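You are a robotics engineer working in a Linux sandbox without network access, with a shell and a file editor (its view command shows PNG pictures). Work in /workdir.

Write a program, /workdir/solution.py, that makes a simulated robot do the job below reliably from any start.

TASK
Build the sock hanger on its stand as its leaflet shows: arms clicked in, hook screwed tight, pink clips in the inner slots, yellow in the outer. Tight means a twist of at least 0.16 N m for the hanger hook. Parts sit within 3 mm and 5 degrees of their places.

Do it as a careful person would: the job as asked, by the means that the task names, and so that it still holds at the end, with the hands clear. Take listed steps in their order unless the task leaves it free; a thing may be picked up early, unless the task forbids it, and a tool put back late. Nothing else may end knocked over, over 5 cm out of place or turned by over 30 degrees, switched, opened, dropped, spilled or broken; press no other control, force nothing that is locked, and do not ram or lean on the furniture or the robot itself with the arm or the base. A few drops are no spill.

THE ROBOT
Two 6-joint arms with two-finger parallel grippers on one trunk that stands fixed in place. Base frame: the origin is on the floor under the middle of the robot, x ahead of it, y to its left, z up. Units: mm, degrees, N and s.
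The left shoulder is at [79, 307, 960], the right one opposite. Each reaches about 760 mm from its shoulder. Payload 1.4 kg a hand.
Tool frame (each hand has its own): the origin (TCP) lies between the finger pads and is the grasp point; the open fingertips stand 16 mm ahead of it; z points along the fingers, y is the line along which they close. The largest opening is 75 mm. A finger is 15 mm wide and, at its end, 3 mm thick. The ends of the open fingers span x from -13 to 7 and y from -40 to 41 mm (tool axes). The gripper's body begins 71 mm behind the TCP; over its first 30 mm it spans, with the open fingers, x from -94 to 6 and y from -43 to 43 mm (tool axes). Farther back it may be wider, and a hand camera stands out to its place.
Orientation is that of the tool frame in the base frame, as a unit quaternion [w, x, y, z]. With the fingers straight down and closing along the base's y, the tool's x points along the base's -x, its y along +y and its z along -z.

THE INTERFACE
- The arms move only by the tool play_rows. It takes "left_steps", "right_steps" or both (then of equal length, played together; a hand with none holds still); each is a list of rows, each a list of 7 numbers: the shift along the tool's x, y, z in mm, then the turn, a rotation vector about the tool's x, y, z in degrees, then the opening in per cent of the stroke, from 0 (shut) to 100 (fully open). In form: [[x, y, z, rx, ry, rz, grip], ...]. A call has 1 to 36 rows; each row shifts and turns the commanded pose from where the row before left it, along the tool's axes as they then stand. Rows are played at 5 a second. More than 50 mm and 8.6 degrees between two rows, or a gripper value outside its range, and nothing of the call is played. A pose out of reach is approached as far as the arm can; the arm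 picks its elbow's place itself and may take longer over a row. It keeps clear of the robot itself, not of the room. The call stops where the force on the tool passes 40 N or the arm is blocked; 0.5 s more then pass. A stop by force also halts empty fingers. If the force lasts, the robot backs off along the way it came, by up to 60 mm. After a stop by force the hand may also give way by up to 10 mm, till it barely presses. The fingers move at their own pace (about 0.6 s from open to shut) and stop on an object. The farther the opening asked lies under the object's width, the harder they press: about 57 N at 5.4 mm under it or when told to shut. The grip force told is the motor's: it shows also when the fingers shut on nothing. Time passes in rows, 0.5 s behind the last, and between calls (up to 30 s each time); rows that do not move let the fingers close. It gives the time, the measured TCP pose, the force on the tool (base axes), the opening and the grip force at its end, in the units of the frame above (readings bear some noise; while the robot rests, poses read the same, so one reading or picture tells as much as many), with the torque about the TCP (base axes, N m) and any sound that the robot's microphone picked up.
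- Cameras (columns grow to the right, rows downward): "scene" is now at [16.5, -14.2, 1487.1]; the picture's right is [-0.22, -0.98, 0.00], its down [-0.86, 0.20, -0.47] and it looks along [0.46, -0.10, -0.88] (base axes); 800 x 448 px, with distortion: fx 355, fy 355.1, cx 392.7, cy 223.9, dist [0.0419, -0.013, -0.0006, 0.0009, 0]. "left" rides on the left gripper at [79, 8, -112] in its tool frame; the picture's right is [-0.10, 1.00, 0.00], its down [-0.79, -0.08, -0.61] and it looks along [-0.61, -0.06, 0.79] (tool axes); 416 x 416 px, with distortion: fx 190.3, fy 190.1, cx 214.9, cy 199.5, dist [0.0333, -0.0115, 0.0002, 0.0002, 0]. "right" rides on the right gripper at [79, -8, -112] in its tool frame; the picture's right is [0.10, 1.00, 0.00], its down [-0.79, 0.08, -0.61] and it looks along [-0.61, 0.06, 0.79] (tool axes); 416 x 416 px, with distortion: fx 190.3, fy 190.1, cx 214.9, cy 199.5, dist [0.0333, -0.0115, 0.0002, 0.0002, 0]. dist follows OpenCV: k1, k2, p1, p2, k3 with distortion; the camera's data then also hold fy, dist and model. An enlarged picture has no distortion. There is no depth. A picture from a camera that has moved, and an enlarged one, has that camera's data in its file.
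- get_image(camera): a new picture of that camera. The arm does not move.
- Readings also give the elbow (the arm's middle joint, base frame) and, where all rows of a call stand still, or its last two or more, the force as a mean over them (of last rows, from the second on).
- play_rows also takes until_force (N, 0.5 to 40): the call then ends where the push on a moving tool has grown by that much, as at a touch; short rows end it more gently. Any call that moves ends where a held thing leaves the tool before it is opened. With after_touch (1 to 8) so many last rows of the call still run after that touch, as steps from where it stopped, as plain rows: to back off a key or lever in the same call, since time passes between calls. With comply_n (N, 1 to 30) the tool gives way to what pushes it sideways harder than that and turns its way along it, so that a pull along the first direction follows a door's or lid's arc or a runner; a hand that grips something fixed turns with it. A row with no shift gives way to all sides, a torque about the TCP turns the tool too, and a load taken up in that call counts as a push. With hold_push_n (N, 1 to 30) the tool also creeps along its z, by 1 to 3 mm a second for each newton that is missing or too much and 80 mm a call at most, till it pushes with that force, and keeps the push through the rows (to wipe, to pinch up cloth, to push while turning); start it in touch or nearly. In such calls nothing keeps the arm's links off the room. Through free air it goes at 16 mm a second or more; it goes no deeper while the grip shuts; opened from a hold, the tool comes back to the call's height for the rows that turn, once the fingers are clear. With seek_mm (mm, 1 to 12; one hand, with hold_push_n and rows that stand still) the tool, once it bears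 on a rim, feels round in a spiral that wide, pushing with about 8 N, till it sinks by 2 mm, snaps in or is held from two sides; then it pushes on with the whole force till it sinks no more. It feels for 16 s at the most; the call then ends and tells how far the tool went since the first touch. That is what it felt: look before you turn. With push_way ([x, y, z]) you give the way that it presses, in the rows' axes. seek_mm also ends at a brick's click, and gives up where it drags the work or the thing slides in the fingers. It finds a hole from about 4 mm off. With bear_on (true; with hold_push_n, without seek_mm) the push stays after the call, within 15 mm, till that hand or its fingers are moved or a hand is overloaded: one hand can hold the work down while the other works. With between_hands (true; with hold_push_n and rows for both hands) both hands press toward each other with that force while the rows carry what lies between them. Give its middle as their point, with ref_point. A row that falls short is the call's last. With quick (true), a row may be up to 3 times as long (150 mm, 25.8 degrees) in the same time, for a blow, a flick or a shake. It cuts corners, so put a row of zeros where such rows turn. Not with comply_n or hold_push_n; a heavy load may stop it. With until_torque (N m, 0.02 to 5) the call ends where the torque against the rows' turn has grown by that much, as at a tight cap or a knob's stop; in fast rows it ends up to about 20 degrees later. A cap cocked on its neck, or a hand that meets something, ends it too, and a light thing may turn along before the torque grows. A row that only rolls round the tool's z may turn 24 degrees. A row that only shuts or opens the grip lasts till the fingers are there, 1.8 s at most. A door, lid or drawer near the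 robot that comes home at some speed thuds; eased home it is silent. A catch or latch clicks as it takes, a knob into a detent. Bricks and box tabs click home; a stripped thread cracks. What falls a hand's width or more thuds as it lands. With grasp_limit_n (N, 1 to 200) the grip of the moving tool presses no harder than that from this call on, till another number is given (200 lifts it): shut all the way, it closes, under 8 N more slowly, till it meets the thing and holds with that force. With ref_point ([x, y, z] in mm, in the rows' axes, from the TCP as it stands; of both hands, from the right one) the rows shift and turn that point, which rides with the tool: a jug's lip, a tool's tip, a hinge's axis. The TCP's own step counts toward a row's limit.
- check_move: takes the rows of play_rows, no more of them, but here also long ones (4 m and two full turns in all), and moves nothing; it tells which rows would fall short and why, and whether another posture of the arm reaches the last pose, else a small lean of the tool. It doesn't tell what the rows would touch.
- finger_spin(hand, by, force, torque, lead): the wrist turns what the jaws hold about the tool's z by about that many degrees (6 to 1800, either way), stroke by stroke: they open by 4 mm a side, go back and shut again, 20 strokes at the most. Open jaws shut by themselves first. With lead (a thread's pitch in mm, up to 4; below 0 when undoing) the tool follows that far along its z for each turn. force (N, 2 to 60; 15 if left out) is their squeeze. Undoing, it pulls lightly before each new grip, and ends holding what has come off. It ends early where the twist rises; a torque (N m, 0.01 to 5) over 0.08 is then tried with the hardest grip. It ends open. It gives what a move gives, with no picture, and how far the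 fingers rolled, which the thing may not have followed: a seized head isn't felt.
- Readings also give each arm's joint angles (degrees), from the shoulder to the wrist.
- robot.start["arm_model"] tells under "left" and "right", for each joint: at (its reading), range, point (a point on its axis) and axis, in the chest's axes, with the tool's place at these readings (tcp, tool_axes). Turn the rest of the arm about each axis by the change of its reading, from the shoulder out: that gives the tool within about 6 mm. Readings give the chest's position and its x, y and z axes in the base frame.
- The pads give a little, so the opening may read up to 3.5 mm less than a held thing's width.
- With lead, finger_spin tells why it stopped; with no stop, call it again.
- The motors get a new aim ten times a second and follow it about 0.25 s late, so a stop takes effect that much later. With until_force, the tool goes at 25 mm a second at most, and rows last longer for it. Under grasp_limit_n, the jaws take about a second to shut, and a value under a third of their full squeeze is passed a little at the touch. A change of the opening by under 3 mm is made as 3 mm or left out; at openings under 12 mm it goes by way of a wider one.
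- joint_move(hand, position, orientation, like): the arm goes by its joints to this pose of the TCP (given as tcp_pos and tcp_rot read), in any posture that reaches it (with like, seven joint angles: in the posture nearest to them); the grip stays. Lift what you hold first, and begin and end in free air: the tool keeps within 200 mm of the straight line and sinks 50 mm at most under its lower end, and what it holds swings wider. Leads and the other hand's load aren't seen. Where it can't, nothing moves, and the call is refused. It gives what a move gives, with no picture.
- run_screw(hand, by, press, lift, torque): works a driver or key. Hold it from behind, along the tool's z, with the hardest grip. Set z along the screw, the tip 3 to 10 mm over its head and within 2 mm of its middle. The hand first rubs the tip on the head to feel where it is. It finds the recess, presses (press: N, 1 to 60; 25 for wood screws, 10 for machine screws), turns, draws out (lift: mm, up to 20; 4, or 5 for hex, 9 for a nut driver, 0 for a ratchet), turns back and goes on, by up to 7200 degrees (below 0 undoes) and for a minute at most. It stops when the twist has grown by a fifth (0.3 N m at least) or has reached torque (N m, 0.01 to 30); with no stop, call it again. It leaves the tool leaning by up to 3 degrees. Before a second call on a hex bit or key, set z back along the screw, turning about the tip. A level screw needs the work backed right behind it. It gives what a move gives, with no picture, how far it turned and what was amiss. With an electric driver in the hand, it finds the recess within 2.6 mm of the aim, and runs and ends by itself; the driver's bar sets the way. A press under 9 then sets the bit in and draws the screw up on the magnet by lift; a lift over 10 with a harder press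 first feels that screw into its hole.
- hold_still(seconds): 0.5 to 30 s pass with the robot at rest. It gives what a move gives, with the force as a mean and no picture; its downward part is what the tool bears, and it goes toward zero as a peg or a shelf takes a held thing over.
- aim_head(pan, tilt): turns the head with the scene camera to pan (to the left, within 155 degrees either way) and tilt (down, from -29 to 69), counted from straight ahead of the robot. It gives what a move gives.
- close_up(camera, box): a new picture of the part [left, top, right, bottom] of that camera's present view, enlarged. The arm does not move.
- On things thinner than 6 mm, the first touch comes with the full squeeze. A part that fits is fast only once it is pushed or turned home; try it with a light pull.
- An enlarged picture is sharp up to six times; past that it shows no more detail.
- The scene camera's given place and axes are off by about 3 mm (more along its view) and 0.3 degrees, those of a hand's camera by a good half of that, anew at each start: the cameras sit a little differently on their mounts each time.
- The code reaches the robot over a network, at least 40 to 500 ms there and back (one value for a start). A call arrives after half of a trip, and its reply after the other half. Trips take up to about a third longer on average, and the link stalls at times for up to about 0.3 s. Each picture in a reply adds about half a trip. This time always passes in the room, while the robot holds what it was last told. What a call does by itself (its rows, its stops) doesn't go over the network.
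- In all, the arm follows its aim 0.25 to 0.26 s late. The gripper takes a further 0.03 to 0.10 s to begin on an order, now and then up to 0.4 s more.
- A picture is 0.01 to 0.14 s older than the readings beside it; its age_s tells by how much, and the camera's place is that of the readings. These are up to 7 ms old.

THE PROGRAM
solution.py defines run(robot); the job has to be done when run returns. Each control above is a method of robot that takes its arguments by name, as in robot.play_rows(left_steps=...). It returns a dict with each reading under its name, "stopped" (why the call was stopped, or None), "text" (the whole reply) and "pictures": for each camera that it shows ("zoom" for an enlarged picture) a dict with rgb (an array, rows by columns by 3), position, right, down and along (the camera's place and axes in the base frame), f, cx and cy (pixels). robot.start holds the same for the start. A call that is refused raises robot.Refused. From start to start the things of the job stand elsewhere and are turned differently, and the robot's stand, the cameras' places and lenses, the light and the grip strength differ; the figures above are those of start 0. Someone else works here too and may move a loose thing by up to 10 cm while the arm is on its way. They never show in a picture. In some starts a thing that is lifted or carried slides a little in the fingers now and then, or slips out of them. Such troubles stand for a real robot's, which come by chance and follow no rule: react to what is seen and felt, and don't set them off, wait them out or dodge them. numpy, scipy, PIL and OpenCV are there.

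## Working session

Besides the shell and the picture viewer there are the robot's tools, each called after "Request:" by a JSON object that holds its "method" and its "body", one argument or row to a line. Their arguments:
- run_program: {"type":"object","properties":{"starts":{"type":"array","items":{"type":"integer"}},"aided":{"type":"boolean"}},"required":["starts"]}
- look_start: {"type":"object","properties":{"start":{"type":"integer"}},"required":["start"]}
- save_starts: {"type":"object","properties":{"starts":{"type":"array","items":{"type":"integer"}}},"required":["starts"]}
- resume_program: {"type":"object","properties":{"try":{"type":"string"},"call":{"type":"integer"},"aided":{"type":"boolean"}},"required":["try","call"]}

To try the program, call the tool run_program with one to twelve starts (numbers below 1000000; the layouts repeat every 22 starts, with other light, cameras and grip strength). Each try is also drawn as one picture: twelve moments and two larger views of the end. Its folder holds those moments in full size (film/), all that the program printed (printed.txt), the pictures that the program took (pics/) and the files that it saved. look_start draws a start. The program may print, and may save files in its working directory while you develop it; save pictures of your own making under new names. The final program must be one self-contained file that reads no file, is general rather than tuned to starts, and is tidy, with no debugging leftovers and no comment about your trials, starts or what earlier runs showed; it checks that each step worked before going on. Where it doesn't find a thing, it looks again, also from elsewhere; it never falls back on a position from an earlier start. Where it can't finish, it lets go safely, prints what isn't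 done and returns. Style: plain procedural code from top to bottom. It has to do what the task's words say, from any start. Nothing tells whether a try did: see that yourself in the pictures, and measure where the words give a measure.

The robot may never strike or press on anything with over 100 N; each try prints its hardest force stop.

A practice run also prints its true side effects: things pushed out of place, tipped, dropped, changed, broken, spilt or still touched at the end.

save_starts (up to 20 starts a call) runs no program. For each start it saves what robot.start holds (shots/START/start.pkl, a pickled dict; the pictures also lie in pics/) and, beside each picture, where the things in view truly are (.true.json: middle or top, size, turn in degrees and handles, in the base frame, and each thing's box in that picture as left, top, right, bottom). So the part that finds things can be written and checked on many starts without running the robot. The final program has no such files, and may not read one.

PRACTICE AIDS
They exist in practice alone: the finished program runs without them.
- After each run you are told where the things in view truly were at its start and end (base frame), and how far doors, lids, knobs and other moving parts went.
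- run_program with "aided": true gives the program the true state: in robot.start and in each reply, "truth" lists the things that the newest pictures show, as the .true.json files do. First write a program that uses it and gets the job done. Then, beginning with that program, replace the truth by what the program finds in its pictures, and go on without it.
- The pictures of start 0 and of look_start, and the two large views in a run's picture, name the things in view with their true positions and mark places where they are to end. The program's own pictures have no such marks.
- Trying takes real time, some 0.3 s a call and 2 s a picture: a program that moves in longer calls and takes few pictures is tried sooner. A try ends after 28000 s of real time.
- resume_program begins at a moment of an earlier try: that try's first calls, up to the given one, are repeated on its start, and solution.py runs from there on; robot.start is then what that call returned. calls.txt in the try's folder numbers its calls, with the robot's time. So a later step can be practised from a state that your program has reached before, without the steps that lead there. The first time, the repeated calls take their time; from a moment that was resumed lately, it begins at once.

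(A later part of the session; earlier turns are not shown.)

```bash
cd /workdir; cat src/30_fit.py src/40_move.py
```

```text
# ---------------------------------------------------------------- fitting shapes to pictures
# "view" is a shape's frame in the camera's frame; "cover" lists solids, in the camera's frame, that may hide it.

def hidden(points, eye, solids, margin):
    hit = np.zeros(len(points), bool)
    ways = eye - points
    for planes in solids:
        depth, rate = points @ planes[:, :3].T + planes[:, 3] - margin, ways @ planes[:, :3].T
        cross = -depth / np.where(rate == 0, 1e-9, rate)
        hit |= np.where(rate < 0, cross, 0).max(1).clip(0) < np.where(rate >= 0, cross, 1).min(1).clip(None, 1)
    return hit


def in_sight(picture, shape, view, cover=(), border=4):
    """The edge points that should show: their rows, spots and normals in the picture."""
    edges = shape[0]
    eye = inv(view)[:3, 3]
    ways = eye - edges[:, :3]
    ways /= np.linalg.norm(ways, axis=1)[:, None]
    a, b = (ways * edges[:, 6:9]).sum(1), (ways * edges[:, 9:12]).sum(1)
    points = apply(view, edges[:, :3])
    rows = np.flatnonzero(((a * b < 0) | ((edges[:, 12] == 0) & (np.minimum(a, b) > 0.15))) & (points[:, 2] > 20))
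    spots = pixels(picture, points[rows])
    rows = rows[((spots > border) & (spots < np.array(picture["rgb"].shape[1::-1]) - border)).all(1)]
    rows = rows[~hidden(edges[rows, :3], eye, shape[1], -0.15)]
    rows = rows[~hidden(points[rows], np.zeros(3), cover, 1.0)]
    spots = pixels(picture, points[rows])
    along = pixels(picture, apply(view, edges[rows, :3] + 0.3 * edges[rows, 3:6])) - spots
    along /= np.linalg.norm(along, axis=1)[:, None] + 1e-9
    return rows, spots, np.c_[-along[:, 1], along[:, 0]]


def toned(picture):
    """The picture smoothed, with its dark parts lifted."""
    if "toned" not in picture:
        picture["toned"] = 14 * np.sqrt(cv2.GaussianBlur(picture["rgb"].astype(np.float32), (0, 0), 0.8) + 20)
    return picture["toned"]


def nearest_edges(picture, spots, normals, span):
    """How far along its normal each spot is from an edge of the picture, and that edge's weight."""
    steps = np.arange(-span - 1, span + 1.01, 0.5)
    profile = 0
    for side in (-1.5, 0, 1.5):
        grid = ((spots + side * normals[:, ::-1] * (1, -1))[:, None] + steps[None, :, None] * normals[:, None]).astype(np.float32)
        profile = profile + cv2.remap(toned(picture), grid[..., 0], grid[..., 1], cv2.INTER_LINEAR, borderMode=cv2.BORDER_REPLICATE) / 3
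    slope, steps = np.linalg.norm(profile[:, 2:] - profile[:, :-2], axis=2), steps[1:-1]
    peaks = (slope[:, 1:-1] >= slope[:, :-2]) & (slope[:, 1:-1] > slope[:, 2:])
    merit = peaks * np.minimum(slope[:, 1:-1], 18) * np.exp(-(steps[1:-1] / span) ** 2)
    i, j = np.arange(len(spots)), merit.argmax(1) + 1
    a, b, c = slope[i, j - 1], slope[i, j], slope[i, j + 1]
    offsets = steps[j] + np.clip(0.25 * (a - c) / np.minimum(a - 2 * b + c, -1e-6), -0.5, 0.5)
    return offsets, np.clip((b - 2) / 8, 0, 1) * (merit.max(1) > 0)


def refine(picture, shape, view, cover=(), give=(10, 10, 10, 6, 6, 6), spans=(8, 6, 4, 3, 2, 2), start=None):
    """Pulls a shape onto the picture's edges; give is how far (mm, degrees) it may be from view.

    Returns the new view, the share of its edges found, their count and the fit's information matrix."""
    step = np.zeros(6) if start is None else between(view, start)
    stiffness = np.diag(1 / np.array(give, float) ** 2)
    for span in spans:
        now = nudged(view, step)
        rows, spots, normals = in_sight(picture, shape, now, cover)
        if len(rows) < 12:
            return dict(view=view, share=0.0, count=0, info=np.zeros((6, 6)))
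        offsets, weights = nearest_edges(picture, spots, normals, span)
        points = shape[0][rows, :3]
        slopes = np.array([((pixels(picture, apply(nudged(view, step + d), points)) - spots) * normals).sum(1) / 0.01
                           for d in np.eye(6) * 0.01]).T
        change, scale = np.zeros(6), max(0.5, span / 4)
        for k in range(8):
            trust = 0.3 * weights / (1 + ((slopes @ change - offsets) / (scale * (3 if k < 2 else 1))) ** 2)
            info = slopes.T @ (slopes * trust[:, None])
            change = np.linalg.solve(info + stiffness, slopes.T @ (trust * offsets) - stiffness @ step)
        step = step + change
    share = float(np.mean((abs(slopes @ change - offsets) < 1.2) & (weights > 0.15)))
    return dict(view=nudged(view, step), share=share, count=len(rows), info=info)


def edge_maps(picture, shrink):
    """For eight directions, how plainly the shrunk picture has an edge across each."""
    key = ("maps", shrink)
    if key not in picture:
        small = cv2.resize(toned(picture), None, fx=1 / shrink, fy=1 / shrink, interpolation=cv2.INTER_AREA)
        dx, dy = cv2.Sobel(small, cv2.CV_32F, 1, 0) / 4, cv2.Sobel(small, cv2.CV_32F, 0, 1) / 4
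        slope = np.array([np.linalg.norm(dx * np.cos(a) + dy * np.sin(a), axis=2) for a in np.arange(8) * np.pi / 8], np.float32)
        plain = np.clip((slope - 2 * np.roll(slope, 4, 0) - 2) / 25, 0, 1)
        picture[key] = np.array([cv2.GaussianBlur(m, (0, 0), 1.0) for m in plain - 0.5 * plain.mean(0)])
    return picture[key]


def slide(picture, shape, view, cover, reach, shrink):
    """The best of all sideways shifts of a view, up to reach pixels: its merit and the shifted view."""
    rows, spots, normals = in_sight(picture, shape, view, cover, -reach / 2)
    if len(rows) < 12:
        return -1.0, view
    pick = np.linspace(0, len(rows) - 1, min(len(rows), 240)).astype(int)
    n = int(reach / shrink) + 1
    maps = np.pad(edge_maps(picture, shrink), ((0, 0), (2 * n + 2,) * 2, (2 * n + 2,) * 2))
    cells = np.round((spots[pick] + 0.5) / shrink - 0.5).astype(int) + n + 2
    ways = np.round(np.arctan2(normals[pick, 1], normals[pick, 0]) * 8 / np.pi).astype(int) % 8
    merit = sum(maps[k, y:y + 2 * n + 1, x:x + 2 * n + 1] for k, (x, y) in zip(ways, cells)) / len(pick)
    shift = (np.array(np.unravel_index(merit.argmax(), merit.shape)[::-1]) - n) * shrink
    middle = apply(view, shape[0][rows, :3]).mean(0)
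    way = rays(picture, pixels(picture, middle) + shift)[0]
    return float(merit.max()), pose(unit(way) * size(middle) - middle) @ view


def search(picture, shape, views, reach, cover=(), give=(10, 10, 10, 6, 6, 6), keep=2, grain=1.2):
    """The best fit among several guessed views, each of which may be off sideways by reach (mm)."""
    scale = picture["f"] / apply(views[0], shape[0][:, :3].mean(0))[2]
    shrink = int(np.clip(round(grain * scale), 1, 8))
    tries = sorted((slide(picture, shape, v, cover, reach * scale, shrink) for v in views), key=lambda t: -t[0])
    spans = [s for s in (12, 8, 6, 4) if s <= 2 * shrink + 2] + [3, 3, 2, 2]
    return max((refine(picture, shape, v, cover, give, spans) for _, v in tries[:keep]), key=lambda fit: fit["share"])


# ---------------------------------------------------------------- where the hands truly are
# Each arm's errors: six joint offsets, the shoulder's shift (3) and lean (2), the camera's turn (3).

USUAL_ERRORS = np.array([0, 0, 0, 0, 0, 0, 2.1, 0, -2.2, 0, -1.0, 0, 0, 0])
ERROR_SPREAD = np.array([1, 0.6, 0.7, 2.5, 1.5, 2.5, 8, 5, 3, 0.15, 0.3, 0.15, 0.15, 0.15])
DEAD_BAND = np.array([0.05, 0.22, 0.1, 0.2, 0.23, 0.25])

now = {}


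class Trouble(Exception):
    """A step that did not work out."""


def footing(hand, errors):
    return pose(shoulder(hand) + errors[6:9], (*errors[9:11], 0)) @ pose(-shoulder(hand))


def true_pose(hand, reading, errors=None):
    errors = now["errors"][hand] if errors is None else errors
    q = joints_for(hand, reading)
    return footing(hand, errors) @ links(hand, q + errors[:6] + sag(hand, q))[-1] @ inv(links(hand, q)[-1]) @ reading


def reading_for(hand, tool):
    """What the motors will read when the tool is truly at this pose."""
    errors = now["errors"][hand]
    tool = inv(footing(hand, errors)) @ tool
    q = joints_for(hand, tool)
    return links(hand, q - errors[:6] - sag(hand, q))[-1] @ inv(links(hand, q)[-1]) @ tool


def reserve(hand, tool):
    """Degrees left to a joint's limit or mm to the trunk, for one pose or many; below zero it is out of reach."""
    errors = now["errors"][hand]
    q = joints_for(hand, inv(footing(hand, errors)) @ tool) - errors[:6]
    ahead = np.minimum((tool @ inv(FLANGE))[..., 0, 3] - 245, (tool @ mount(hand))[..., 0, 3] - 185)
    return np.minimum(np.minimum(q - JOINT_LOW, JOINT_HIGH - q).min(-1), ahead)


def where(hand):
    return true_pose(hand, read_pose(now["reply"], hand))


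def mount(hand, errors=None):
    """The hand's camera in its tool's frame."""
    return now["mount"][hand] @ pose(turn=(now["errors"][hand] if errors is None else errors)[11:14])


def learn_from(hand, fit):
    """Adds a sight of the hub to what is known of an arm's errors."""
    noise = np.linalg.inv(fit["info"] + 1e-6 * np.eye(6)) + np.diag([0.6, 0.6, 0.4, 0.07, 0.07, 0.12]) ** 2
    sights = now["sights"][hand]
    sights.append((read_pose(now["reply"], hand), fit["view"], now["hub"], np.linalg.cholesky(np.linalg.inv(noise)).T))

    def misses(errors):
        return np.concatenate([weigh @ between(view, inv(true_pose(hand, reading, errors) @ mount(hand, errors)) @ hub)
                               for reading, view, hub, weigh in sights])

    errors = now["errors"][hand]
    slopes = np.array([(misses(errors + d) - misses(errors)) / 0.01 for d in np.eye(14) * 0.01]).T
    for _ in range(4):
        miss = misses(errors)
        trust = np.repeat(1 / (1 + (miss.reshape(-1, 6) ** 2).sum(1) / 25), 6) if len(sights) > 3 else np.ones(len(miss))
        errors = errors - np.linalg.solve(slopes.T @ (slopes * trust[:, None]) + np.diag(ERROR_SPREAD ** -2.0),
                                          slopes.T @ (trust * miss) + (errors - USUAL_ERRORS) / ERROR_SPREAD ** 2)
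    now["errors"][hand] = errors


# ---------------------------------------------------------------- moving

def opening(hand):
    return now["reply"][hand + "_opening"]


def force(hand):
    return np.array(now["reply"][hand + "_wrist_force"], float)


def play(hand, steps, **options):
    """Plays steps (tool axes) and tells whether all of them were played."""
    rows = [[*map(float, step), float(np.clip(now["width"][hand] / 0.75, 0, 100))] for step in steps]
    for i in range(0, len(rows), 36):
        now["reply"] = now["robot"].play_rows(**{hand + "_steps": rows[i:i + 36]}, **options)
        if now["reply"]["stopped"] or "out of reach" in now["reply"]["text"]:
            return False
    return True


def steps_along(start, poses, pace, turn):
    steps = []
    for end in poses:
        whole = between(start, end)
        count = max(1, int(np.ceil(max(size(whole[:3]) / pace, size(whole[3:]) / turn))))
        frames = [nudged(start, whole * i / count) for i in range(count + 1)]
        steps += [between(a, b) for a, b in zip(frames, frames[1:])]
        start = end
    return steps


def move(hand, *poses, pace=40, turn=8, rest=1, **options):
    """Takes the tool through true poses. The command leads each joint by its friction's dead band."""
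    aims = [read_pose(now["reply"], hand)] + [reading_for(hand, p) for p in poses]
    q = joints_for(hand, np.array(aims))
    lead = np.clip(3 * (q[-1] - q[-2]), -DEAD_BAND, DEAD_BAND)
    start, aims[-1] = links(hand, q[0] + now["slack"][hand])[-1], links(hand, q[-1] + lead)[-1]
    done = play(hand, steps_along(start, aims[1:], pace, turn) + [np.zeros(6)] * rest, **options)
    lag = q[-1] - joints_for(hand, read_pose(now["reply"], hand))
    now["slack"][hand] = (lead + 0.5 * lag * (abs(lag).max() < 2.5)) * done
    return done


def settle(hand, target, within=0.6, tries=5):
    """In free air: works off what the soft joints leave between the tool and its target."""
    for _ in range(tries):
        miss = between(where(hand), target)
        if size(miss[:3]) < within and size(miss[3:]) < within:
            break
        move(hand, target, pace=20)


def set_width(hand, width, rest=4, **options):
    now["width"][hand] = width
    play(hand, [np.zeros(6)] * rest, **options)


# ---------------------------------------------------------------- looking

def close_up(camera, points, margin=6):
    """An enlarged picture that holds points given in the camera's frame."""
    lens = now["lens"][camera]
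    frame = np.array(lens["rgb"].shape[1::-1], float)
    spots = pixels(lens, points[points[:, 2] > 20]).clip(0, frame)
    box = frame * np.clip(np.max((np.ptp(spots, axis=0) + 2 * margin) / frame), 1 / 6, 1)
    corner = np.clip((spots.min(0) + spots.max(0) - box) / 2, 0, frame - box)
    return now["robot"].close_up(camera=camera, box=[int(round(v)) for v in (*corner, *(corner + box))])["pictures"]["zoom"]


def eye_of(camera):
    return now["scene"] if camera == "scene" else where(camera) @ mount(camera)


def own_fingers(hand):
    return [solid(corners) @ mount(hand) for corners in hand_parts(opening(hand))[:3]]


def sight(camera, shape, guesses, reach, give, cover=(), focus=None):
    """Fits a shape near its guessed frames, off by up to reach (mm); cover lists solids in the base frame."""
    eye = eye_of(camera)
    views = [inv(eye) @ guess for guess in guesses]
    points = np.vstack([apply(view, shape[0][::5, :3] if focus is None else focus) for view in views])
    if np.median(points[:, 2]) < 40:
        return dict(frame=guesses[0], view=views[0], share=0.0, count=0, info=np.zeros((6, 6)))
    picture = close_up(camera, points, 3 + reach * now["lens"][camera]["f"] / np.median(points[:, 2]))
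    cover = [part @ eye for part in cover] + (own_fingers(camera) if camera in HANDS else [])
    fit = search(picture, shape, views, reach, cover, give)
    return dict(fit, frame=eye @ fit["view"], picture=picture, cover=cover)
```

```bash
cd /workdir; cat src/50_start.py src/55_world.py src/60_survey.py
```

```text
# ---------------------------------------------------------------- getting ready

def rest_pose(hand):
    return tool_pose((250, 480 * SIDE[hand], 1010), 10 * SIDE[hand], 10)


def overhead(picture, height, cell):
    """The scene picture redrawn as a plan of the level at this height; rows run along x."""
    x, y = np.meshgrid(np.arange(150, 850, cell), np.arange(-520, 520, cell), indexing="ij")
    spots = pixels(picture, apply(inv(now["scene"]), np.c_[x.ravel(), y.ravel(), np.full(x.size, height)]))
    spots = spots.reshape(*x.shape, 2).astype(np.float32)
    return cv2.remap(picture["rgb"], spots[..., 0], spots[..., 1], cv2.INTER_LINEAR), np.dstack([x, y])


def find_hub(picture):
    plan, places = overhead(picture, HUB_TOP, 2.0)
    x, y = np.meshgrid(np.arange(-22, 23) * 2.0, np.arange(-22, 23) * 2.0, indexing="ij")
    scores = []
    for yaw in range(0, 60, 10):
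        angle, radius = np.radians(wrap(np.degrees(np.arctan2(y, x)) - yaw, 60)), np.hypot(x, y)
        face = (radius < 38) & ~((abs(radius * np.cos(angle) - 24) < 9.3) & (abs(radius * np.sin(angle)) < 6.4))
        scores.append(cv2.matchTemplate(plan.min(2).astype(np.float32), cv2.GaussianBlur(face.astype(np.float32), (0, 0), 1),
                                        cv2.TM_CCOEFF_NORMED))
    scores, shape = np.array(scores), joined(HUB, STAND)
    for _ in range(4):
        k, i, j = np.unravel_index(scores.argmax(), scores.shape)
        scores[:, max(0, i - 15):i + 15, max(0, j - 15):j + 15] = -1
        view = inv(now["scene"]) @ spin(10 * k, (*places[i + 22, j + 22], HUB_TOP))
        fit = search(close_up("scene", apply(view, shape[0][:, :3])), shape, [view, view @ spin(5), view @ spin(-5)], 10,
                     give=(10, 10, 0.01, 0.01, 0.01, 6))
        hub = now["scene"] @ fit["view"]
        if fit["share"] > 0.55:
            way = hub[:3, 3] - now["scene"][:3, 3]
            return spin(bearing(hub[:3, 0]), hub[:3, 3] + way * (HUB_TOP - hub[2, 3]) / way[2])
    raise Trouble("the hub was not found")


def find_mount(hand):
    """Finds where the hand's camera sits from its picture of the open fingertips against the wall."""
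    given = now["mount"][hand]
    for heading, tilt in ((0, 55), (-25, 62), (-10, 30)):
        move(hand, tool_pose((330, 480 * SIDE[hand], 1030), heading * SIDE[hand], tilt), rest=2)
        shape = fingertip_shape(opening(hand))
        picture = close_up(hand, apply(inv(given), shape[0][:, :3]), 12)
        fit = search(picture, shape, [pose((0, 0, d)) @ inv(given) for d in (-6, -3, 0, 3, 6)], 6,
                     give=(4, 4, 4, 0.05, 0.05, 0.05), grain=0.6)
        if fit["share"] > 0.8:
            now["mount"][hand] = pose(inv(fit["view"])[:3, 3], given[:3, :3])
            return


def sight_hub(hand, reach, shape, cover=()):
    """Fits the hub in the hand's camera, where it may be off by reach (mm)."""
    view = inv(eye_of(hand)) @ now["hub"]
    picture = close_up(hand, apply(view, shape[0][:, :3]), 4 + reach * now["lens"][hand]["f"] / view[2, 3])
    give = np.array([1, 1, 1, 0.4, 0.4, 0.4]) * min(reach, 10)
    return search(picture, shape, [view], reach, own_fingers(hand) + list(cover), give)


def learn_arm(hand):
    """Views the hub from several postures to learn how the arm truly stands."""
    hub, shape = now["hub"][:3, 3], joined(HUB, STAND)
    outward = bearing(hub - shoulder(hand))
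    for around, back, height, swing, tilt in ((0, 130, 130, 0, 20), (0, 70, 90, 25, 30), (25, 150, 90, 45, 0), (50, 100, 110, -10, 10),
                                              (-20, 90, 90, -20, 45), (-25, 160, 80, -45, -5), (-50, 110, 110, 5, 20)):
        way = outward + around
        target = tool_pose(hub + rot((0, 0, way)) @ (-back, 0, height), way + swing, tilt)
        while reserve(hand, target) < 8:
            target = pose(rot((0, 0, outward)) @ (-10, 0, 0)) @ target
        move(hand, target, rest=2)
        for reach in ((45, 4) if len(now["sights"][hand]) < 1 else (15,) if len(now["sights"][hand]) < 3 else (8,)):
            fit = sight_hub(hand, reach, shape)
            if fit["share"] > 0.65:
                learn_from(hand, fit)
    if len(now["sights"][hand]) < 4:
        raise Trouble("the %s hand's camera does not make out the hub" % hand)
    move(hand, rest_pose(hand))


def get_ready(robot):
    start = robot.start
    now.update(robot=robot, reply=start, lens=start["pictures"], width={h: 75 for h in HANDS}, sights={h: [] for h in HANDS},
               errors={h: USUAL_ERRORS for h in HANDS}, slack={h: np.zeros(6) for h in HANDS},
               twist=0.0, built={}, things=[], seen=[], shunned=[], holding=None,
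               mount={h: inv(read_pose(start, h)) @ camera_pose(start["pictures"][h]) for h in HANDS})
    for hand in HANDS:
        find_mount(hand)
        move(hand, rest_pose(hand))
    now["reply"] = robot.aim_head(pan=0, tilt=55)
    picture = robot.get_image(camera="scene")["pictures"]["scene"]
    now["scene"], now["overview"] = camera_pose(picture), picture
    now["hub"] = find_hub(picture)
    u, v = pixels(picture, inv(now["scene"])[:3] @ now["hub"][:, 3])[0].astype(int)
    now["white"] = np.percentile(picture["rgb"][v - 10:v + 11, u - 10:u + 11], 85, axis=(0, 1)).astype(np.float32)
    for hand in HANDS:
        learn_arm(hand)



# ---------------------------------------------------------------- what stands where
# A thing or a stop is a dict: kind, frame and site ("table", "hole", "pocket", "stud" or "slot").
# On the hanger it also has a name, and local: its frame in the hub's frame.

SLOT_RADIUS = dict(pink=76, yellow=125)
CELL, CORNER, MARGINS = 2.0, np.array([-100.0, -760.0]), (2, 6, 12, 20)


def hanger():
    return now["hub"] @ spin(now["twist"])


def on_hanger(kind, k, yaw=0):
    """The k-th place for a kind of part, with the part turned there by yaw."""
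    site, place = dict(arm=("pocket", (0, 0, 0)), hook=("stud", (0, 0, 17.3))).get(kind) or ("slot", (SLOT_RADIUS[kind], 0, 9))
    local = spin(60 * k) @ spin(yaw, place)
    return dict(kind=kind, site=site, name=(kind, k), local=local, frame=hanger() @ local)


def frame_of(thing):
    return hanger() @ thing["local"] if "local" in thing else thing["frame"]


def points_of(thing):
    return apply(frame_of(thing), KIT[thing["kind"]]["bulk"])


def hanger_points():
    hung = list(now["built"].values()) + [thing for thing in now["things"] if "local" in thing]
    return np.vstack([apply(hanger(), HUB_POINTS)] + [points_of(thing) for thing in hung])


def reliefs(*without):
    """Maps of how high things stand, with every thing widened by each of the margins."""
    things = [dict(kind="block", frame=now["block"])] + now["things"] + list(now["built"].values())
    points = np.vstack([now["clutter"], apply(hanger(), HUB_POINTS)]
                       + [points_of(thing) for thing in things if not any(thing is other for other in without)])
    points = points[np.argsort(points[:, 2])]
    relief = np.full((560, 760), TABLE, np.float32)
    relief[cells(points)] = points[:, 2].clip(TABLE)
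    relief[:105, 200:560] = 1400
    return np.array([cv2.dilate(relief, disc(int(margin / CELL))) for margin in MARGINS])


def cells(points):
    index = ((points[..., :2] - CORNER) / CELL).astype(int)
    return index[..., 0].clip(0, 559), index[..., 1].clip(0, 759)


@functools.lru_cache(None)
def hand_points(width):
    """Points on the hand's skin, those of the fingertips first, and how many these are."""
    parts = hand_parts(width)
    tips = np.vstack([skin(corners[:8], 4.5) for corners in parts[:2]])
    others = np.vstack([skin(corners, gap) for corners, gap in zip(parts, (11, 11, 14, 28, 11, 14))])
    return np.vstack([tips, others[others[:, 2] < -11]]).astype(np.float32), len(tips)


def room(hand, tools, width, maps, load=()):
    """For each pose: 0 if the hand or its load touches something, up to 3 if all is well clear."""
    points, tips = hand_points(round(width))
    points = np.vstack([points, np.reshape(load, (-1, 3))]).astype(np.float32)
    points = points @ tools[:, :3, :3].transpose(0, 2, 1).astype(np.float32) + tools[:, None, :3, 3].astype(np.float32)
    q = np.radians(joints_for(hand, tools))
    swing, pitch = -SIDE[hand] * q[:, 0], q[:, 1:4].sum(1) - np.pi
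    ahead = np.c_[np.cos(swing) * np.cos(pitch), np.sin(swing) * np.cos(pitch), -np.sin(pitch)]
    wrist = (tools @ inv(FLANGE))[:, :3, 3]
    points = np.concatenate([points, np.stack([wrist + ahead * d - 35 * UP for d in (40, 70, 100)], 1)], 1)
    where_, height = cells(points), points[..., 2]
    gaps = [height - relief[where_] for relief in maps]
    above_table = height[:, tips:].min(1) - TABLE
    return np.sum([(gaps[k][:, :tips].min(1) > -2.5) & (gaps[k + 1][:, tips:].min(1) > MARGINS[k + 1] - 3)
                   & (above_table > 5) for k in range(3)], axis=0)


def effort(hand, tools, width, maps, offsets=((0, 0, 20),)):
    """How awkward each pose is, also shifted by the offsets; infinite where it cannot be had."""
    spare = reserve(hand, tools)
    rows = np.flatnonzero(spare > 3)
    for offset in offsets:
        spare[rows] = np.minimum(spare[rows], reserve(hand, pose(offset) @ tools[rows]))
    rows, cost = np.flatnonzero(spare > 3), np.full(len(tools), np.inf)
    if len(rows):
        space = np.min([room(hand, pose(o) @ tools[rows], width, maps) for o in [(0, 0, 0), *offsets[1:]]], axis=0)
        cost[rows] = (np.maximum(0, 25 - spare[rows]) / 11) ** 2 + np.array([np.inf, 4, 1, 0])[space]
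    return cost


# ---------------------------------------------------------------- finding the things on the table

def panorama():
    """One sharp picture of the table, put together from nine enlarged ones."""
    lens = now["lens"]["scene"]
    whole = dict(f=4 * lens["f"], cx=1120.0, cy=460.0, rgb=np.zeros((1240, 2240, 3), np.uint8))
    for u, v in itertools.product((-192, 0, 192), (-64, 40, 144)):
        u, v = int(u + lens["cx"]), int(v + lens["cy"])
        tile = now["robot"].close_up(camera="scene", box=[u - 100, v - 56, u + 100, v + 56])["pictures"]["zoom"]
        spots = np.indices((20, 10)).T.reshape(-1, 2) * 40 + 20
        same = pixels(now["overview"], rays(tile, spots)).astype(int)
        gain = np.median((now["overview"]["rgb"][same[:, 1], same[:, 0]] + 1.0) / (tile["rgb"][spots[:, 1], spots[:, 0]] + 1.0), 0)
        k = whole["f"] / tile["f"]
        fit_in = np.array([[k, 0, whole["cx"] - k * tile["cx"]], [0, k, whole["cy"] - k * tile["cy"]]])
        cv2.warpAffine((tile["rgb"] * gain).clip(0, 255).astype(np.uint8), fit_in, (2240, 1240), whole["rgb"],
                       borderMode=cv2.BORDER_TRANSPARENT)
    return whole


def ramp(value, low, high):
    return np.clip((value - low) / (high - low), 0, 1)


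def tints(rgb):
    """For each colour of the kit, how plainly each pixel has it."""
    hue, rich, bright = cv2.split(cv2.cvtColor(rgb.astype(np.float32) / now["white"], cv2.COLOR_RGB2HSV))
    plain = ramp(rich * bright, 0.07, 0.14) * ramp(rich, 0.25, 0.4)
    return dict(arm=plain * ramp(abs(hue - 186), 30, 18), pink=plain * ramp(abs(hue - 332), 28, 18),
                yellow=plain * ramp(abs(hue - 50), 13, 9), wood=plain * ramp(abs(hue - 25), 20, 14),
                hook=ramp(bright, 0.45, 0.65) * ramp(rich, 0.3, 0.2))


def shrunk(picture, times):
    return dict(f=picture["f"] / times, cx=(picture["cx"] + 0.5) / times - 0.5, cy=(picture["cy"] + 0.5) / times - 0.5,
                rgb=cv2.resize(picture["rgb"], None, fx=1 / times, fy=1 / times, interpolation=cv2.INTER_AREA))


def cropped(picture, points, margin):
    spots = pixels(picture, apply(inv(now["scene"]), points))
    (u0, v0), (u1, v1) = np.maximum(spots.min(0) - margin, 0).astype(int), (spots.max(0) + margin).astype(int)
    return dict(f=picture["f"], cx=picture["cx"] - u0, cy=picture["cy"] - v0, rgb=picture["rgb"][v0:v1, u0:u1])


def stamp(picture, points, grow=0):
    """Marks where points of the base frame show in a scene picture."""
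    mark = np.zeros(picture["rgb"].shape[:2], np.float32)
    u, v = np.round(pixels(picture, apply(inv(now["scene"]), points))).astype(int).T
    mark[v.clip(0, mark.shape[0] - 1), u.clip(0, mark.shape[1] - 1)] = 1
    return cv2.dilate(mark, np.ones((2 * grow + 1,) * 2))


def best_matches(small, tint, spot, bulk, rests, reach, step):
    """Lays a thing's outline, at each rest and turn, over the colour near a spot; the best come first."""
    matches, to_camera = [], inv(now["scene"])
    n = reach + int(np.ptp(bulk, axis=0).max() / 2) + 8
    u0, v0 = np.array(spot, int)
    patch = np.pad(tint, n)[v0:v0 + 2 * n + 1, u0:u0 + 2 * n + 1]
    for k, rest in enumerate(rests):
        points = apply(rest, bulk)
        level = TABLE + points[:, 2].mean()
        here = on_level(small, now["scene"], [spot], level)[0]
        for yaw in range(0, 360, step):
            ground = spin(yaw, (*here[:2], TABLE))
            spots = np.round(pixels(small, apply(to_camera @ ground, points))).astype(int)
            corner = spots.min(0) - 4
            inside = np.zeros(np.ptp(spots, axis=0)[::-1] + 9, np.float32)
            inside[spots[:, 1] - corner[1], spots[:, 0] - corner[0]] = 1
            around = cv2.dilate(inside, np.ones((7, 7))) - inside
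            merit = cv2.matchTemplate(patch, inside / inside.sum() - around / around.sum(), cv2.TM_CCORR)
            middle = np.array([u0, v0]) - n - corner
            v, u = np.indices(merit.shape)
            merit[np.hypot(u + middle[0], v + middle[1]) > reach] = -1
            v, u = np.unravel_index(merit.argmax(), merit.shape)
            there = on_level(small, now["scene"], [spot + middle + (u, v)], level)[0]
            matches.append((merit.max(), k, pose(there - here) @ ground))
    return sorted(matches, key=lambda match: -match[0])


def disc(radius):
    return cv2.getStructuringElement(cv2.MORPH_ELLIPSE, (2 * radius + 1,) * 2)


def standing_out(tint, blur):
    return cv2.GaussianBlur(tint, (0, 0), blur) - 1.3 * cv2.GaussianBlur(tint, (0, 0), 3 * blur)


def best_fit(picture, kind, matches, step):
    """Tries the good matches, one for each rest and rough turn, on the sharp picture's edges."""
    tried, best = [], (0, 0.0, None)
    for merit, k, ground in matches:
        yaw = bearing(ground[:3, 0])
        if merit > max(0.3, matches[0][0] - 0.15) and all(k != j or abs(wrap(yaw - other)) > 2.5 * step for j, other in tried):
            tried.append((k, yaw))
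            shape = placed(KIT[kind]["shape"], KIT[kind]["rests"][k])
            fit = search(cropped(picture, apply(ground, shape[0][:, :3]), 30), shape,
                         [inv(now["scene"]) @ ground @ spin(step * d) for d in (0, -0.4, 0.4)], 4, give=(5, 5, 0.01, 0.7, 0.7, 5))
            best = max(best, (fit["share"] + 0.3 * merit, fit["share"], now["scene"] @ fit["view"] @ KIT[kind]["rests"][k]),
                       key=lambda entry: entry[0])
            if len(tried) > 9 or best[1] < 0.35 and len(tried) > 3:
                break
    return best[1:]


def find_lying(picture, small, tint, area, kind, wanted):
    """The frames of up to so many things of a kind that lie in an area, wherever its colour stands out."""
    bulk, rests = KIT[kind]["bulk"], KIT[kind]["rests"]
    blur, reach, step = dict(arm=(4, 32, 8), hook=(5, 14, 15), block=(16, 70, 4)).get(kind, (3, 22, 10))
    seeds, found, misses = standing_out(tint, blur) * area, [], 0
    while len(found) < wanted and misses < 15 and seeds.max() > 0.12:
        seed = np.array(np.unravel_index(seeds.argmax(), seeds.shape)[::-1])
        _, k, ground = best_matches(small, tint, seed, bulk, rests[:2], reach, step)[0]
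        spot = pixels(small, apply(inv(now["scene"]) @ ground @ rests[k], KIT[kind]["middle"]))[0]
        spot = np.round(spot).clip(0, np.array(tint.shape[::-1]) - 1)
        share, frame = best_fit(picture, kind, best_matches(small, tint, spot, bulk, rests, 9, step), step)
        if share > 0.6:
            found.append(frame)
            tint = tint * (1 - stamp(small, apply(frame, bulk), 2))
            seeds = np.minimum(seeds, standing_out(tint, blur))
        else:
            misses += 1
            cv2.circle(seeds, tuple(map(int, seed)), reach // 2 + 6, 0, -1)
    return found


def find_standing(small, tint, block, unseen):
    """Which clips stand in which holes of the block: the choice that best explains the colours."""
    bulk = KIT["pink"]["bulk"]
    frames = sorted((block @ hole for hole in HOLES), key=lambda f: -size(f[:3, 3] - now["scene"][:3, 3]))
    marks = np.array([stamp(small, apply(f, bulk[bulk[:, 2] > -50])) > 0 for f in frames])
    area = marks.any(0) & (unseen == 0)
    seen, marks = np.c_[tint["pink"][area], tint["yellow"][area]], marks[:, area]
    looks, kinds = {None: (0, 0), "pink": (1, 0), "yellow": (0, 1)}, [None] * len(frames)

    def misfit(choice):
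        drawn = np.zeros_like(seen)
        for mark, kind in zip(marks, choice):
            drawn[mark & bool(kind)] = looks[kind]
        return ((drawn - seen) ** 2).sum()

    for i in list(range(len(frames)))[::-1] * 3:
        kinds[i] = min(looks, key=lambda kind: misfit(kinds[:i] + [kind] + kinds[i + 1:]))
    return [dict(kind=kind, frame=frame, site="hole") for kind, frame in zip(kinds, frames) if kind]


def find_leaflet(small, white, places):
    """Where the leaflet shows, and points on its face: it is the large white patch nearest to the hub."""
    large = cv2.morphologyEx(cv2.morphologyEx((white > 0.5).astype(np.uint8), cv2.MORPH_CLOSE, disc(5)), cv2.MORPH_OPEN, disc(14))
    away = np.linalg.norm(places - now["hub"][:3, 3], axis=2)
    labels = cv2.connectedComponents(large * (away < 450))[1]
    if not labels.any():
        return large * 0, np.zeros((0, 3))
    patch = labels == labels.flat[np.where(labels > 0, away, np.inf).argmin()]
    hull = cv2.convexHull(cv2.findNonZero(patch.astype(np.uint8)))[:, 0]
    corners, wall = places[hull[:, 1], hull[:, 0]], []
    for a, b in zip(corners, np.roll(corners, -1, 0)):
        back = np.cross(b - a, UP) / max(size(b - a), 1e-6)
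        if size(b - a) > 60 and back @ unit((a + b) / 2 - now["hub"][:3, 3]) > 0.3:
            wall += [p + (0.3 * back + UP) * h for p in np.linspace(a, b, int(size(b - a) / 12)) for h in range(0, 260, 12)]
    return cv2.fillConvexPoly(large * 0, hull, 1), np.array(wall).reshape(-1, 3)


def survey():
    """Looks over the table anew: what is in its place, where the other parts are and what else is in the way."""
    for hand in HANDS:
        park(hand)
    picture = panorama()
    small = shrunk(picture, 3)
    tint = tints(small["rgb"])
    height, width = tint["arm"].shape
    places = on_level(small, now["scene"], np.indices((width, height)).T.reshape(-1, 2), TABLE).reshape(height, width, 3)
    hanger = stamp(small, hanger_points(), 2)
    leaflet, wall = find_leaflet(small, tint["hook"] * (1 - hanger), places)
    area = (np.linalg.norm(places - now["hub"][:3, 3], axis=2) < 560) * (places[..., 0] > 130)
    blocks = find_lying(picture, small, (tint["wood"] + tint["pink"] + tint["yellow"]) * (1 - hanger), area, "block", 1)
    if not blocks:
        raise Trouble("the block of clips was not found")
    now["block"], things = blocks[0], find_standing(small, tint, blocks[0], hanger)
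    things += [thing for thing in now["things"] if "local" in thing]
    known = np.maximum(hanger, stamp(small, np.vstack([hanger_points()] + [points_of(thing) for thing in things]), 2))
    for kind, count in COUNTS.items():
        missing = count - sum(thing["kind"] == kind for thing in things + list(now["built"].values()))
        frames = find_lying(picture, small, tint[kind] * (1 - known), area * (1 - leaflet), kind, missing)
        things += [dict(kind=kind, frame=frame, site="table") for frame in frames]
    known = np.maximum(known, stamp(small, apply(now["block"], KIT["block"]["bulk"]), 3))
    v, u = np.nonzero(cv2.morphologyEx(tint["wood"] * (1 - known) * (1 - leaflet) * area, cv2.MORPH_OPEN, disc(1)) > 0.5)
    now["things"], now["clutter"] = things, np.vstack([wall, on_level(small, now["scene"], np.c_[u, v], TABLE + 15)])
    now["seen"] += [apply(frame_of(thing), KIT[thing["kind"]]["middle"])[:2] for thing in things]
```

```bash
cd /workdir; cat src/70_plan.py src/75_carry.py
```

```text
# ---------------------------------------------------------------- choosing hand, grip and way

HOP = 7.0
SLOP = [(0, 0)] + [(a * roll, b * yaw) for roll, yaw in ((3, 3), (5, 5), (7, 6)) for a in (1, -1) for b in (1, -1)]


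def slot_way(stop):
    """The direction in which a slot is open."""
    return (hanger() @ spin(60 * stop["name"][1]))[:3, :3] @ (0, -1, 0)


def efforts(stop, maps, picking):
    """For each hand and grip, how awkward it is to hold a part at a stop."""
    kit, frame = KIT[stop["kind"]], frame_of(stop)
    tools = frame @ kit["grips"]
    usable = kit["fine"] & (abs(tools[..., 2, 1]) < 0.2) & (tools[..., 2, 2] < (-0.62 if stop["site"] == "stud" else -0.49))
    if stop["site"] == "pocket":
        usable &= (TILTS >= -10) & (TILTS <= 55)
    offsets = [(0, 0, 20)] + ([slot_way(stop) * 26 + 6 * UP] if stop["site"] == "slot" else [])
    width = kit["wide"] if picking or stop["site"] != "pocket" else 20
    cost = np.full((2, *usable.shape), np.inf)
    for i, hand in enumerate(HANDS):
        cost[i][usable] = effort(hand, tools[usable], width, maps, offsets)
        for turn in (-20, -40, -60) if stop["site"] == "stud" else ():
            cost[i][usable] = np.maximum(cost[i][usable], effort(hand, frame @ spin(turn) @ kit["grips"][usable], width, maps))
    for hand, tool in now["shunned"]:
        near = (np.linalg.norm(tools[..., :3, 3] - tool[:3, 3], axis=-1) < 15) & ((tools[..., :3, :3] * tool[:3, :3]).sum((-1, -2)) > 2.9)
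        cost[HANDS.index(hand)] += 6 * near
    return cost + stop.get("strain", 0)


def tipped(cost):
    """Efforts for setting the hook down on a slant, from which it drops upright."""
    padded = np.pad(cost, ((0, 0), (0, 0), (6, 6)), constant_values=np.inf)
    return np.array([padded[..., 6 + k:6 + k + cost.shape[2]] + (k / 3) ** 2 for k in range(-6, 7)])


def free_spots(maps):
    """Some spots of the bare table, near the hub or among the places where parts have lain."""
    grid = np.stack(np.meshgrid(np.arange(240, 700, 20), np.arange(-400, 420, 20), [TABLE]), -1).reshape(-1, 3)
    hull = ConvexHull(np.vstack([now["seen"], now["hub"][:2, 3] + circle(250, 16)])).equations
    free = cv2.distanceTransform((maps[0] <= TABLE).astype(np.uint8), cv2.DIST_L2, 3)[cells(grid)] * CELL
    free = np.minimum(free, 90) * ((grid[:, :2] @ hull[:, :2].T + hull[:, 2]).max(1) < 0) - grid[:, 0] / 25
    spots = []
    while len(spots) < 10 and free.max() > 12:
        spots.append(grid[free.argmax()])
        free[np.linalg.norm(grid - spots[-1], axis=1) < 70] = 0
    return spots


def way_stops(kind, maps):
    """Stops where a part can be set down, to be taken anew with another grip or hand."""
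    if kind in SLOT_RADIUS:
        taken = list(now["built"]) + [thing.get("name") for thing in now["things"]]
        return [on_hanger(kind, k, yaw) for k in range(6) if (kind, k) not in taken for yaw in range(0, 360, 20)]
    rests = KIT[kind]["rests"][1:2] if kind == "arm" else KIT[kind]["rests"]
    stops = [dict(kind=kind, site="table", frame=spin(yaw, spot) @ rest)
             for spot in free_spots(maps) for rest in rests for yaw in range(0, 360, 20)]
    return [stop for stop in stops if maps[2][cells(apply(stop["frame"], KIT[kind]["points"]))].max() <= TABLE]


def askew(stop, roll, yaw):
    """A pocket entered a little askew, which its play allows and which gains reach."""
    peg = pose((24, 0, -4))
    local = stop["local"] @ peg @ pose(turn=(roll, 0, yaw)) @ inv(peg)
    return dict(stop, local=local, frame=hanger() @ local, strain=(roll ** 2 + yaw ** 2) / 9)


def open_goals(kind):
    """The free places for a kind of part; each is a list of stops that are all equally right."""
    free = [k for k in range(COUNTS[kind]) if (kind, k) not in now["built"]]
    if kind == "arm" and 3 < len(free) < 6:
        free = [k for k in free if ("arm", (k + 2) % 6) in now["built"] or ("arm", (k + 4) % 6) in now["built"]]
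    if kind == "arm":
        return [[askew(on_hanger(kind, k), roll, yaw) for roll, yaw in SLOP] for k in free]
    return [[on_hanger(kind, k, yaw) for yaw in range(0, 360, 20 if kind == "hook" else 180)] for k in free]


def choose(kind):
    """The next move of a part: the thing, the hand, the grip, the stop and the slant at which to let go there.

    The most awkward place is served first, by way of up to two other stops if need be."""
    things = [thing for thing in now["things"] if thing["kind"] == kind]
    things = [thing for thing in things if thing["site"] == "slot"][:1] or things
    if not things:
        raise Trouble("no further %s was found" % kind)
    habit = ((abs(TILTS) - 25) / 45) ** 2 + 0.5 * (TILTS < 0)
    picks = np.array([efforts(thing, reliefs(thing), True) + habit for thing in things])
    overhung = np.reshape([size(frame_of(thing)[:2, 3] - now["hub"][:2, 3]) < 190 for thing in things], (-1, 1, 1, 1))
    maps, routes, stops = reliefs(*things[:len(things) == 1]), [], None
    for goal in open_goals(kind):
        ends = np.array([efforts(stop, maps, False) for stop in goal])
        options, onward = goal, ends
        if (picks + ends.min(0)).min() > HOP:
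            if stops is None:
                stops = way_stops(kind, maps)
                takes = np.array([efforts(stop, maps, True) for stop in stops]).reshape(-1, *ends.shape[1:])
                leaves = np.array([tipped(c).min(0) if slanting(stop) else c for stop, c in zip(stops, takes)]).reshape(takes.shape)
            for _ in range(2):
                worth = HOP + (takes + habit + onward.min(0)).min((1, 2, 3))
                options = goal + [dict(stop, bound=goal[0]["name"]) for stop in stops]
                onward = np.concatenate([ends, leaves + worth[:, None, None, None]])
        total = picks + onward.min(0)
        i, *grip = np.unravel_index((total - 5 * overhung).argmin(), total.shape)
        stop = options[onward[(slice(None), *grip)].argmin()]
        slant = 5 * (tipped(efforts(stop, maps, True))[(slice(None), *grip)].argmin() - 6) if slanting(stop) else 0
        urge = total.min() + 1000 * (things[i].get("bound") == goal[0]["name"])
        if urge < np.inf:
            routes.append((urge, things[i], HANDS[grip[0]], KIT[kind]["grips"][grip[1], grip[2]], stop, slant))
        now["log"] = now.get("log", []) + [round(float(total.min()), 1)]
    if not routes:
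        raise Trouble("no way was found to bring a %s to its place" % kind)
    return max(routes, key=lambda route: route[0])[1:]


def slanting(stop):
    return stop["kind"] == "hook" and stop["site"] == "table" and lean(stop["frame"]) < 10


# ---------------------------------------------------------------- taking and carrying
# now["holding"] tells the hand, the kind of part and, as "held", its frame in the tool's frame.

def load_of(hand):
    holding = now["holding"]
    return apply(holding["held"], KIT[holding["kind"]]["points"]) if holding and holding["hand"] == hand else ()


def crossing(hand, start, end, height):
    """Poses from above start to above end, no lower than the height, straight in the joints' angles."""
    ends = np.array([reading_for(hand, raised(p, max(0, height - p[2, 3]))) for p in (start, end)])
    ends = joints_for(hand, ends, 509).clip(JOINT_LOW + 2, JOINT_HIGH - 2)
    count = int(np.ptp(ends, axis=0).max() / 5) + 2
    return np.array([true_pose(hand, links(hand, q)[-1]) for q in np.linspace(*ends, count)])


def travel(hand, target):
    """Up, across at the lowest height that is well clear, and down to the target."""
    start, maps, paths = where(hand), reliefs(), []
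    for height in np.arange(min(start[2, 3], target[2, 3]), 1070, 20):
        path = crossing(hand, start, target, height)
        crowding = np.array([1000, 20, 4, 0])[room(hand, raised(path, -14), max(opening(hand), now["width"][hand]), maps, load_of(hand))]
        paths.append((crowding.sum() + height / 20, path))
        if not crowding.any():
            break
    path = min(paths, key=lambda entry: entry[0])[1]
    for leg in (path[:1], path[1:], [target]):
        if size(between(where(hand), leg[-1])) > 2 and not move(hand, *leg):
            raise Trouble("the %s hand met something on its way" % hand)


def park(hand):
    if size(where(hand)[:3, 3] - rest_pose(hand)[:3, 3]) > 40:
        travel(hand, rest_pose(hand))


def other(hand):
    return HANDS[hand == "left"]


def around(frame, *without):
    """The solids of what stands near a frame and may hide it."""
    near = [thing for thing in now["things"] + list(now["built"].values()) if not any(thing is it for it in without)
            and np.linalg.norm(points_of(thing)[::9] - frame[:3, 3], axis=1).min() < 45]
    shapes = [placed(KIT[thing["kind"]]["shape"], frame_of(thing)) for thing in near]
    return joined(placed(BLOCK, now["block"]), placed(HUB, hanger()), *shapes)[1]


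def focus_of(kind):
    return column(oblong(15, 90, -12, 9), -10, 9) if kind == "arm" else None


def has_colour(kind, fit):
    """Whether a fitted part shows the colour of its kind."""
    picture, (edges, solids) = fit["picture"], KIT[kind]["shape"]
    points = apply(fit["view"], KIT[kind]["points"])
    u, v = np.round(pixels(picture, points[~hidden(points, np.zeros(3), fit["cover"], 1.0)])).astype(int).T
    height, width = picture["rgb"].shape[:2]
    inside = (u >= 0) & (u < width) & (v >= 0) & (v < height)
    if not inside.any():
        return False
    red, green, blue = np.median(picture["rgb"][v[inside], u[inside]], axis=0) / now["white"]
    return dict(arm=blue > 1.3 * red, hook=True, pink=red > 1.3 * green and blue > 0.8 * green, yellow=green > 1.4 * blue)[kind]


def find(hand, thing, frame, reach):
    """Where the hand's camera sees a thing that should be within reach (mm) of a frame."""
    kind = thing["kind"]
    pivot = pose(apply(frame, KIT[kind]["spot"]))
    turns = (0,) if reach < 5 else (0, -4, 4) if kind == "arm" else (0, -10, 10)
    fit = sight(hand, KIT[kind]["shape"], [pivot @ spin(turn) @ inv(pivot) @ frame for turn in turns], reach,
                (4, 4, 3, 2, 2, 4), around(frame, thing), focus_of(kind))
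    if fit["share"] < 0.55 or not has_colour(kind, fit):
        raise Trouble("a %s part is not where it was seen" % kind)
    return fit["frame"]


def gripping(hand):
    return bool(now["holding"]) and now["holding"]["hand"] == hand and opening(hand) > 2.5


def check_grip():
    holding = now["holding"]
    if not -4 < opening(holding["hand"]) - KIT[holding["kind"]]["thick"] < 1.5:
        raise Trouble("the fingers do not hold the %s part" % holding["kind"])


def in_hand(wide=False, cover=()):
    """Sees anew how the held part sits in the fingers; if it has slid, it is sought more widely."""
    check_grip()
    hand, kind, held = (now["holding"][key] for key in ("hand", "kind", "held"))
    pad = pose((0, 0, 12))
    guesses = [where(hand) @ pad @ pose(turn=(0, turn, 0)) @ inv(pad) @ held for turn in ((0, -7, 7, -15, 15, -25, 25) if wide else (0,))]
    fit = sight(hand, KIT[kind]["shape"], guesses, 8 if wide else 3, np.array([1, 1, 1, 1, 1, 1.5]) * (3 if wide else 1.5), cover, focus_of(kind))
    if fit["share"] < (0.45 if wide else 0.6):
        if wide:
            raise Trouble("the %s part is not seen in the fingers" % kind)
        return in_hand(True, cover)
    now["holding"]["held"] = inv(where(hand)) @ fit["frame"]
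    return fit["frame"]


def over_table(tool, width, level):
    """The pose, lifted if need be so that the fingertips stay clear of the table's level."""
    return raised(tool, max(0, level + 1.5 - apply(tool, hand_points(width)[0])[:, 2].min()))


def pick(thing, hand, grip):
    """Takes a thing, guided by the hand's camera, and lifts it clear."""
    kind, frame = thing["kind"], frame_of(thing)
    park(other(hand))
    now["width"][hand] = KIT[kind]["wide"]
    travel(hand, raised(frame @ grip, 35))
    frame = find(hand, thing, frame, 12)
    for height in (12, 0):
        level = apply(frame, KIT[kind]["bulk"])[:, 2].min() if thing["site"] == "table" else TABLE
        tool = over_table(frame @ grip, KIT[kind]["wide"], level)
        if not move(hand, raised(tool, height), pace=10):
            raise Trouble("the fingers met something beside the %s part" % kind)
        frame = find(hand, thing, frame, 3) if height else frame
    settle(hand, tool, 0.8, 3)
    set_width(hand, 0)
    now["things"] = [it for it in now["things"] if it is not thing]
    now["holding"] = dict(hand=hand, kind=kind, held=inv(tool) @ frame)
    check_grip()
    if thing["site"] == "slot":
        way_out = [raised(tool, 5), pose(slot_way(thing) * 28) @ raised(tool, 5)]
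    else:
        way_out = [raised(tool, 20), raised(tool, 40)]
    if not all(move(hand, step, pace=8, rest=0) for step in way_out):
        raise Trouble("the %s part does not come free" % kind)
    in_hand(True)


def unload(hand):
    """Eases off until the tool no longer presses down."""
    for _ in range(6):
        if force(hand)[2] < 4:
            break
        play(hand, [np.r_[where(hand)[2, :3] * force(hand)[2] / 4, 0, 0, 0]] * 3)


def release(hand, width, height=35):
    """Opens the fingers and lifts the hand straight off."""
    set_width(hand, width)
    now["holding"] = None
    move(hand, raised(where(hand), height), pace=12)
```

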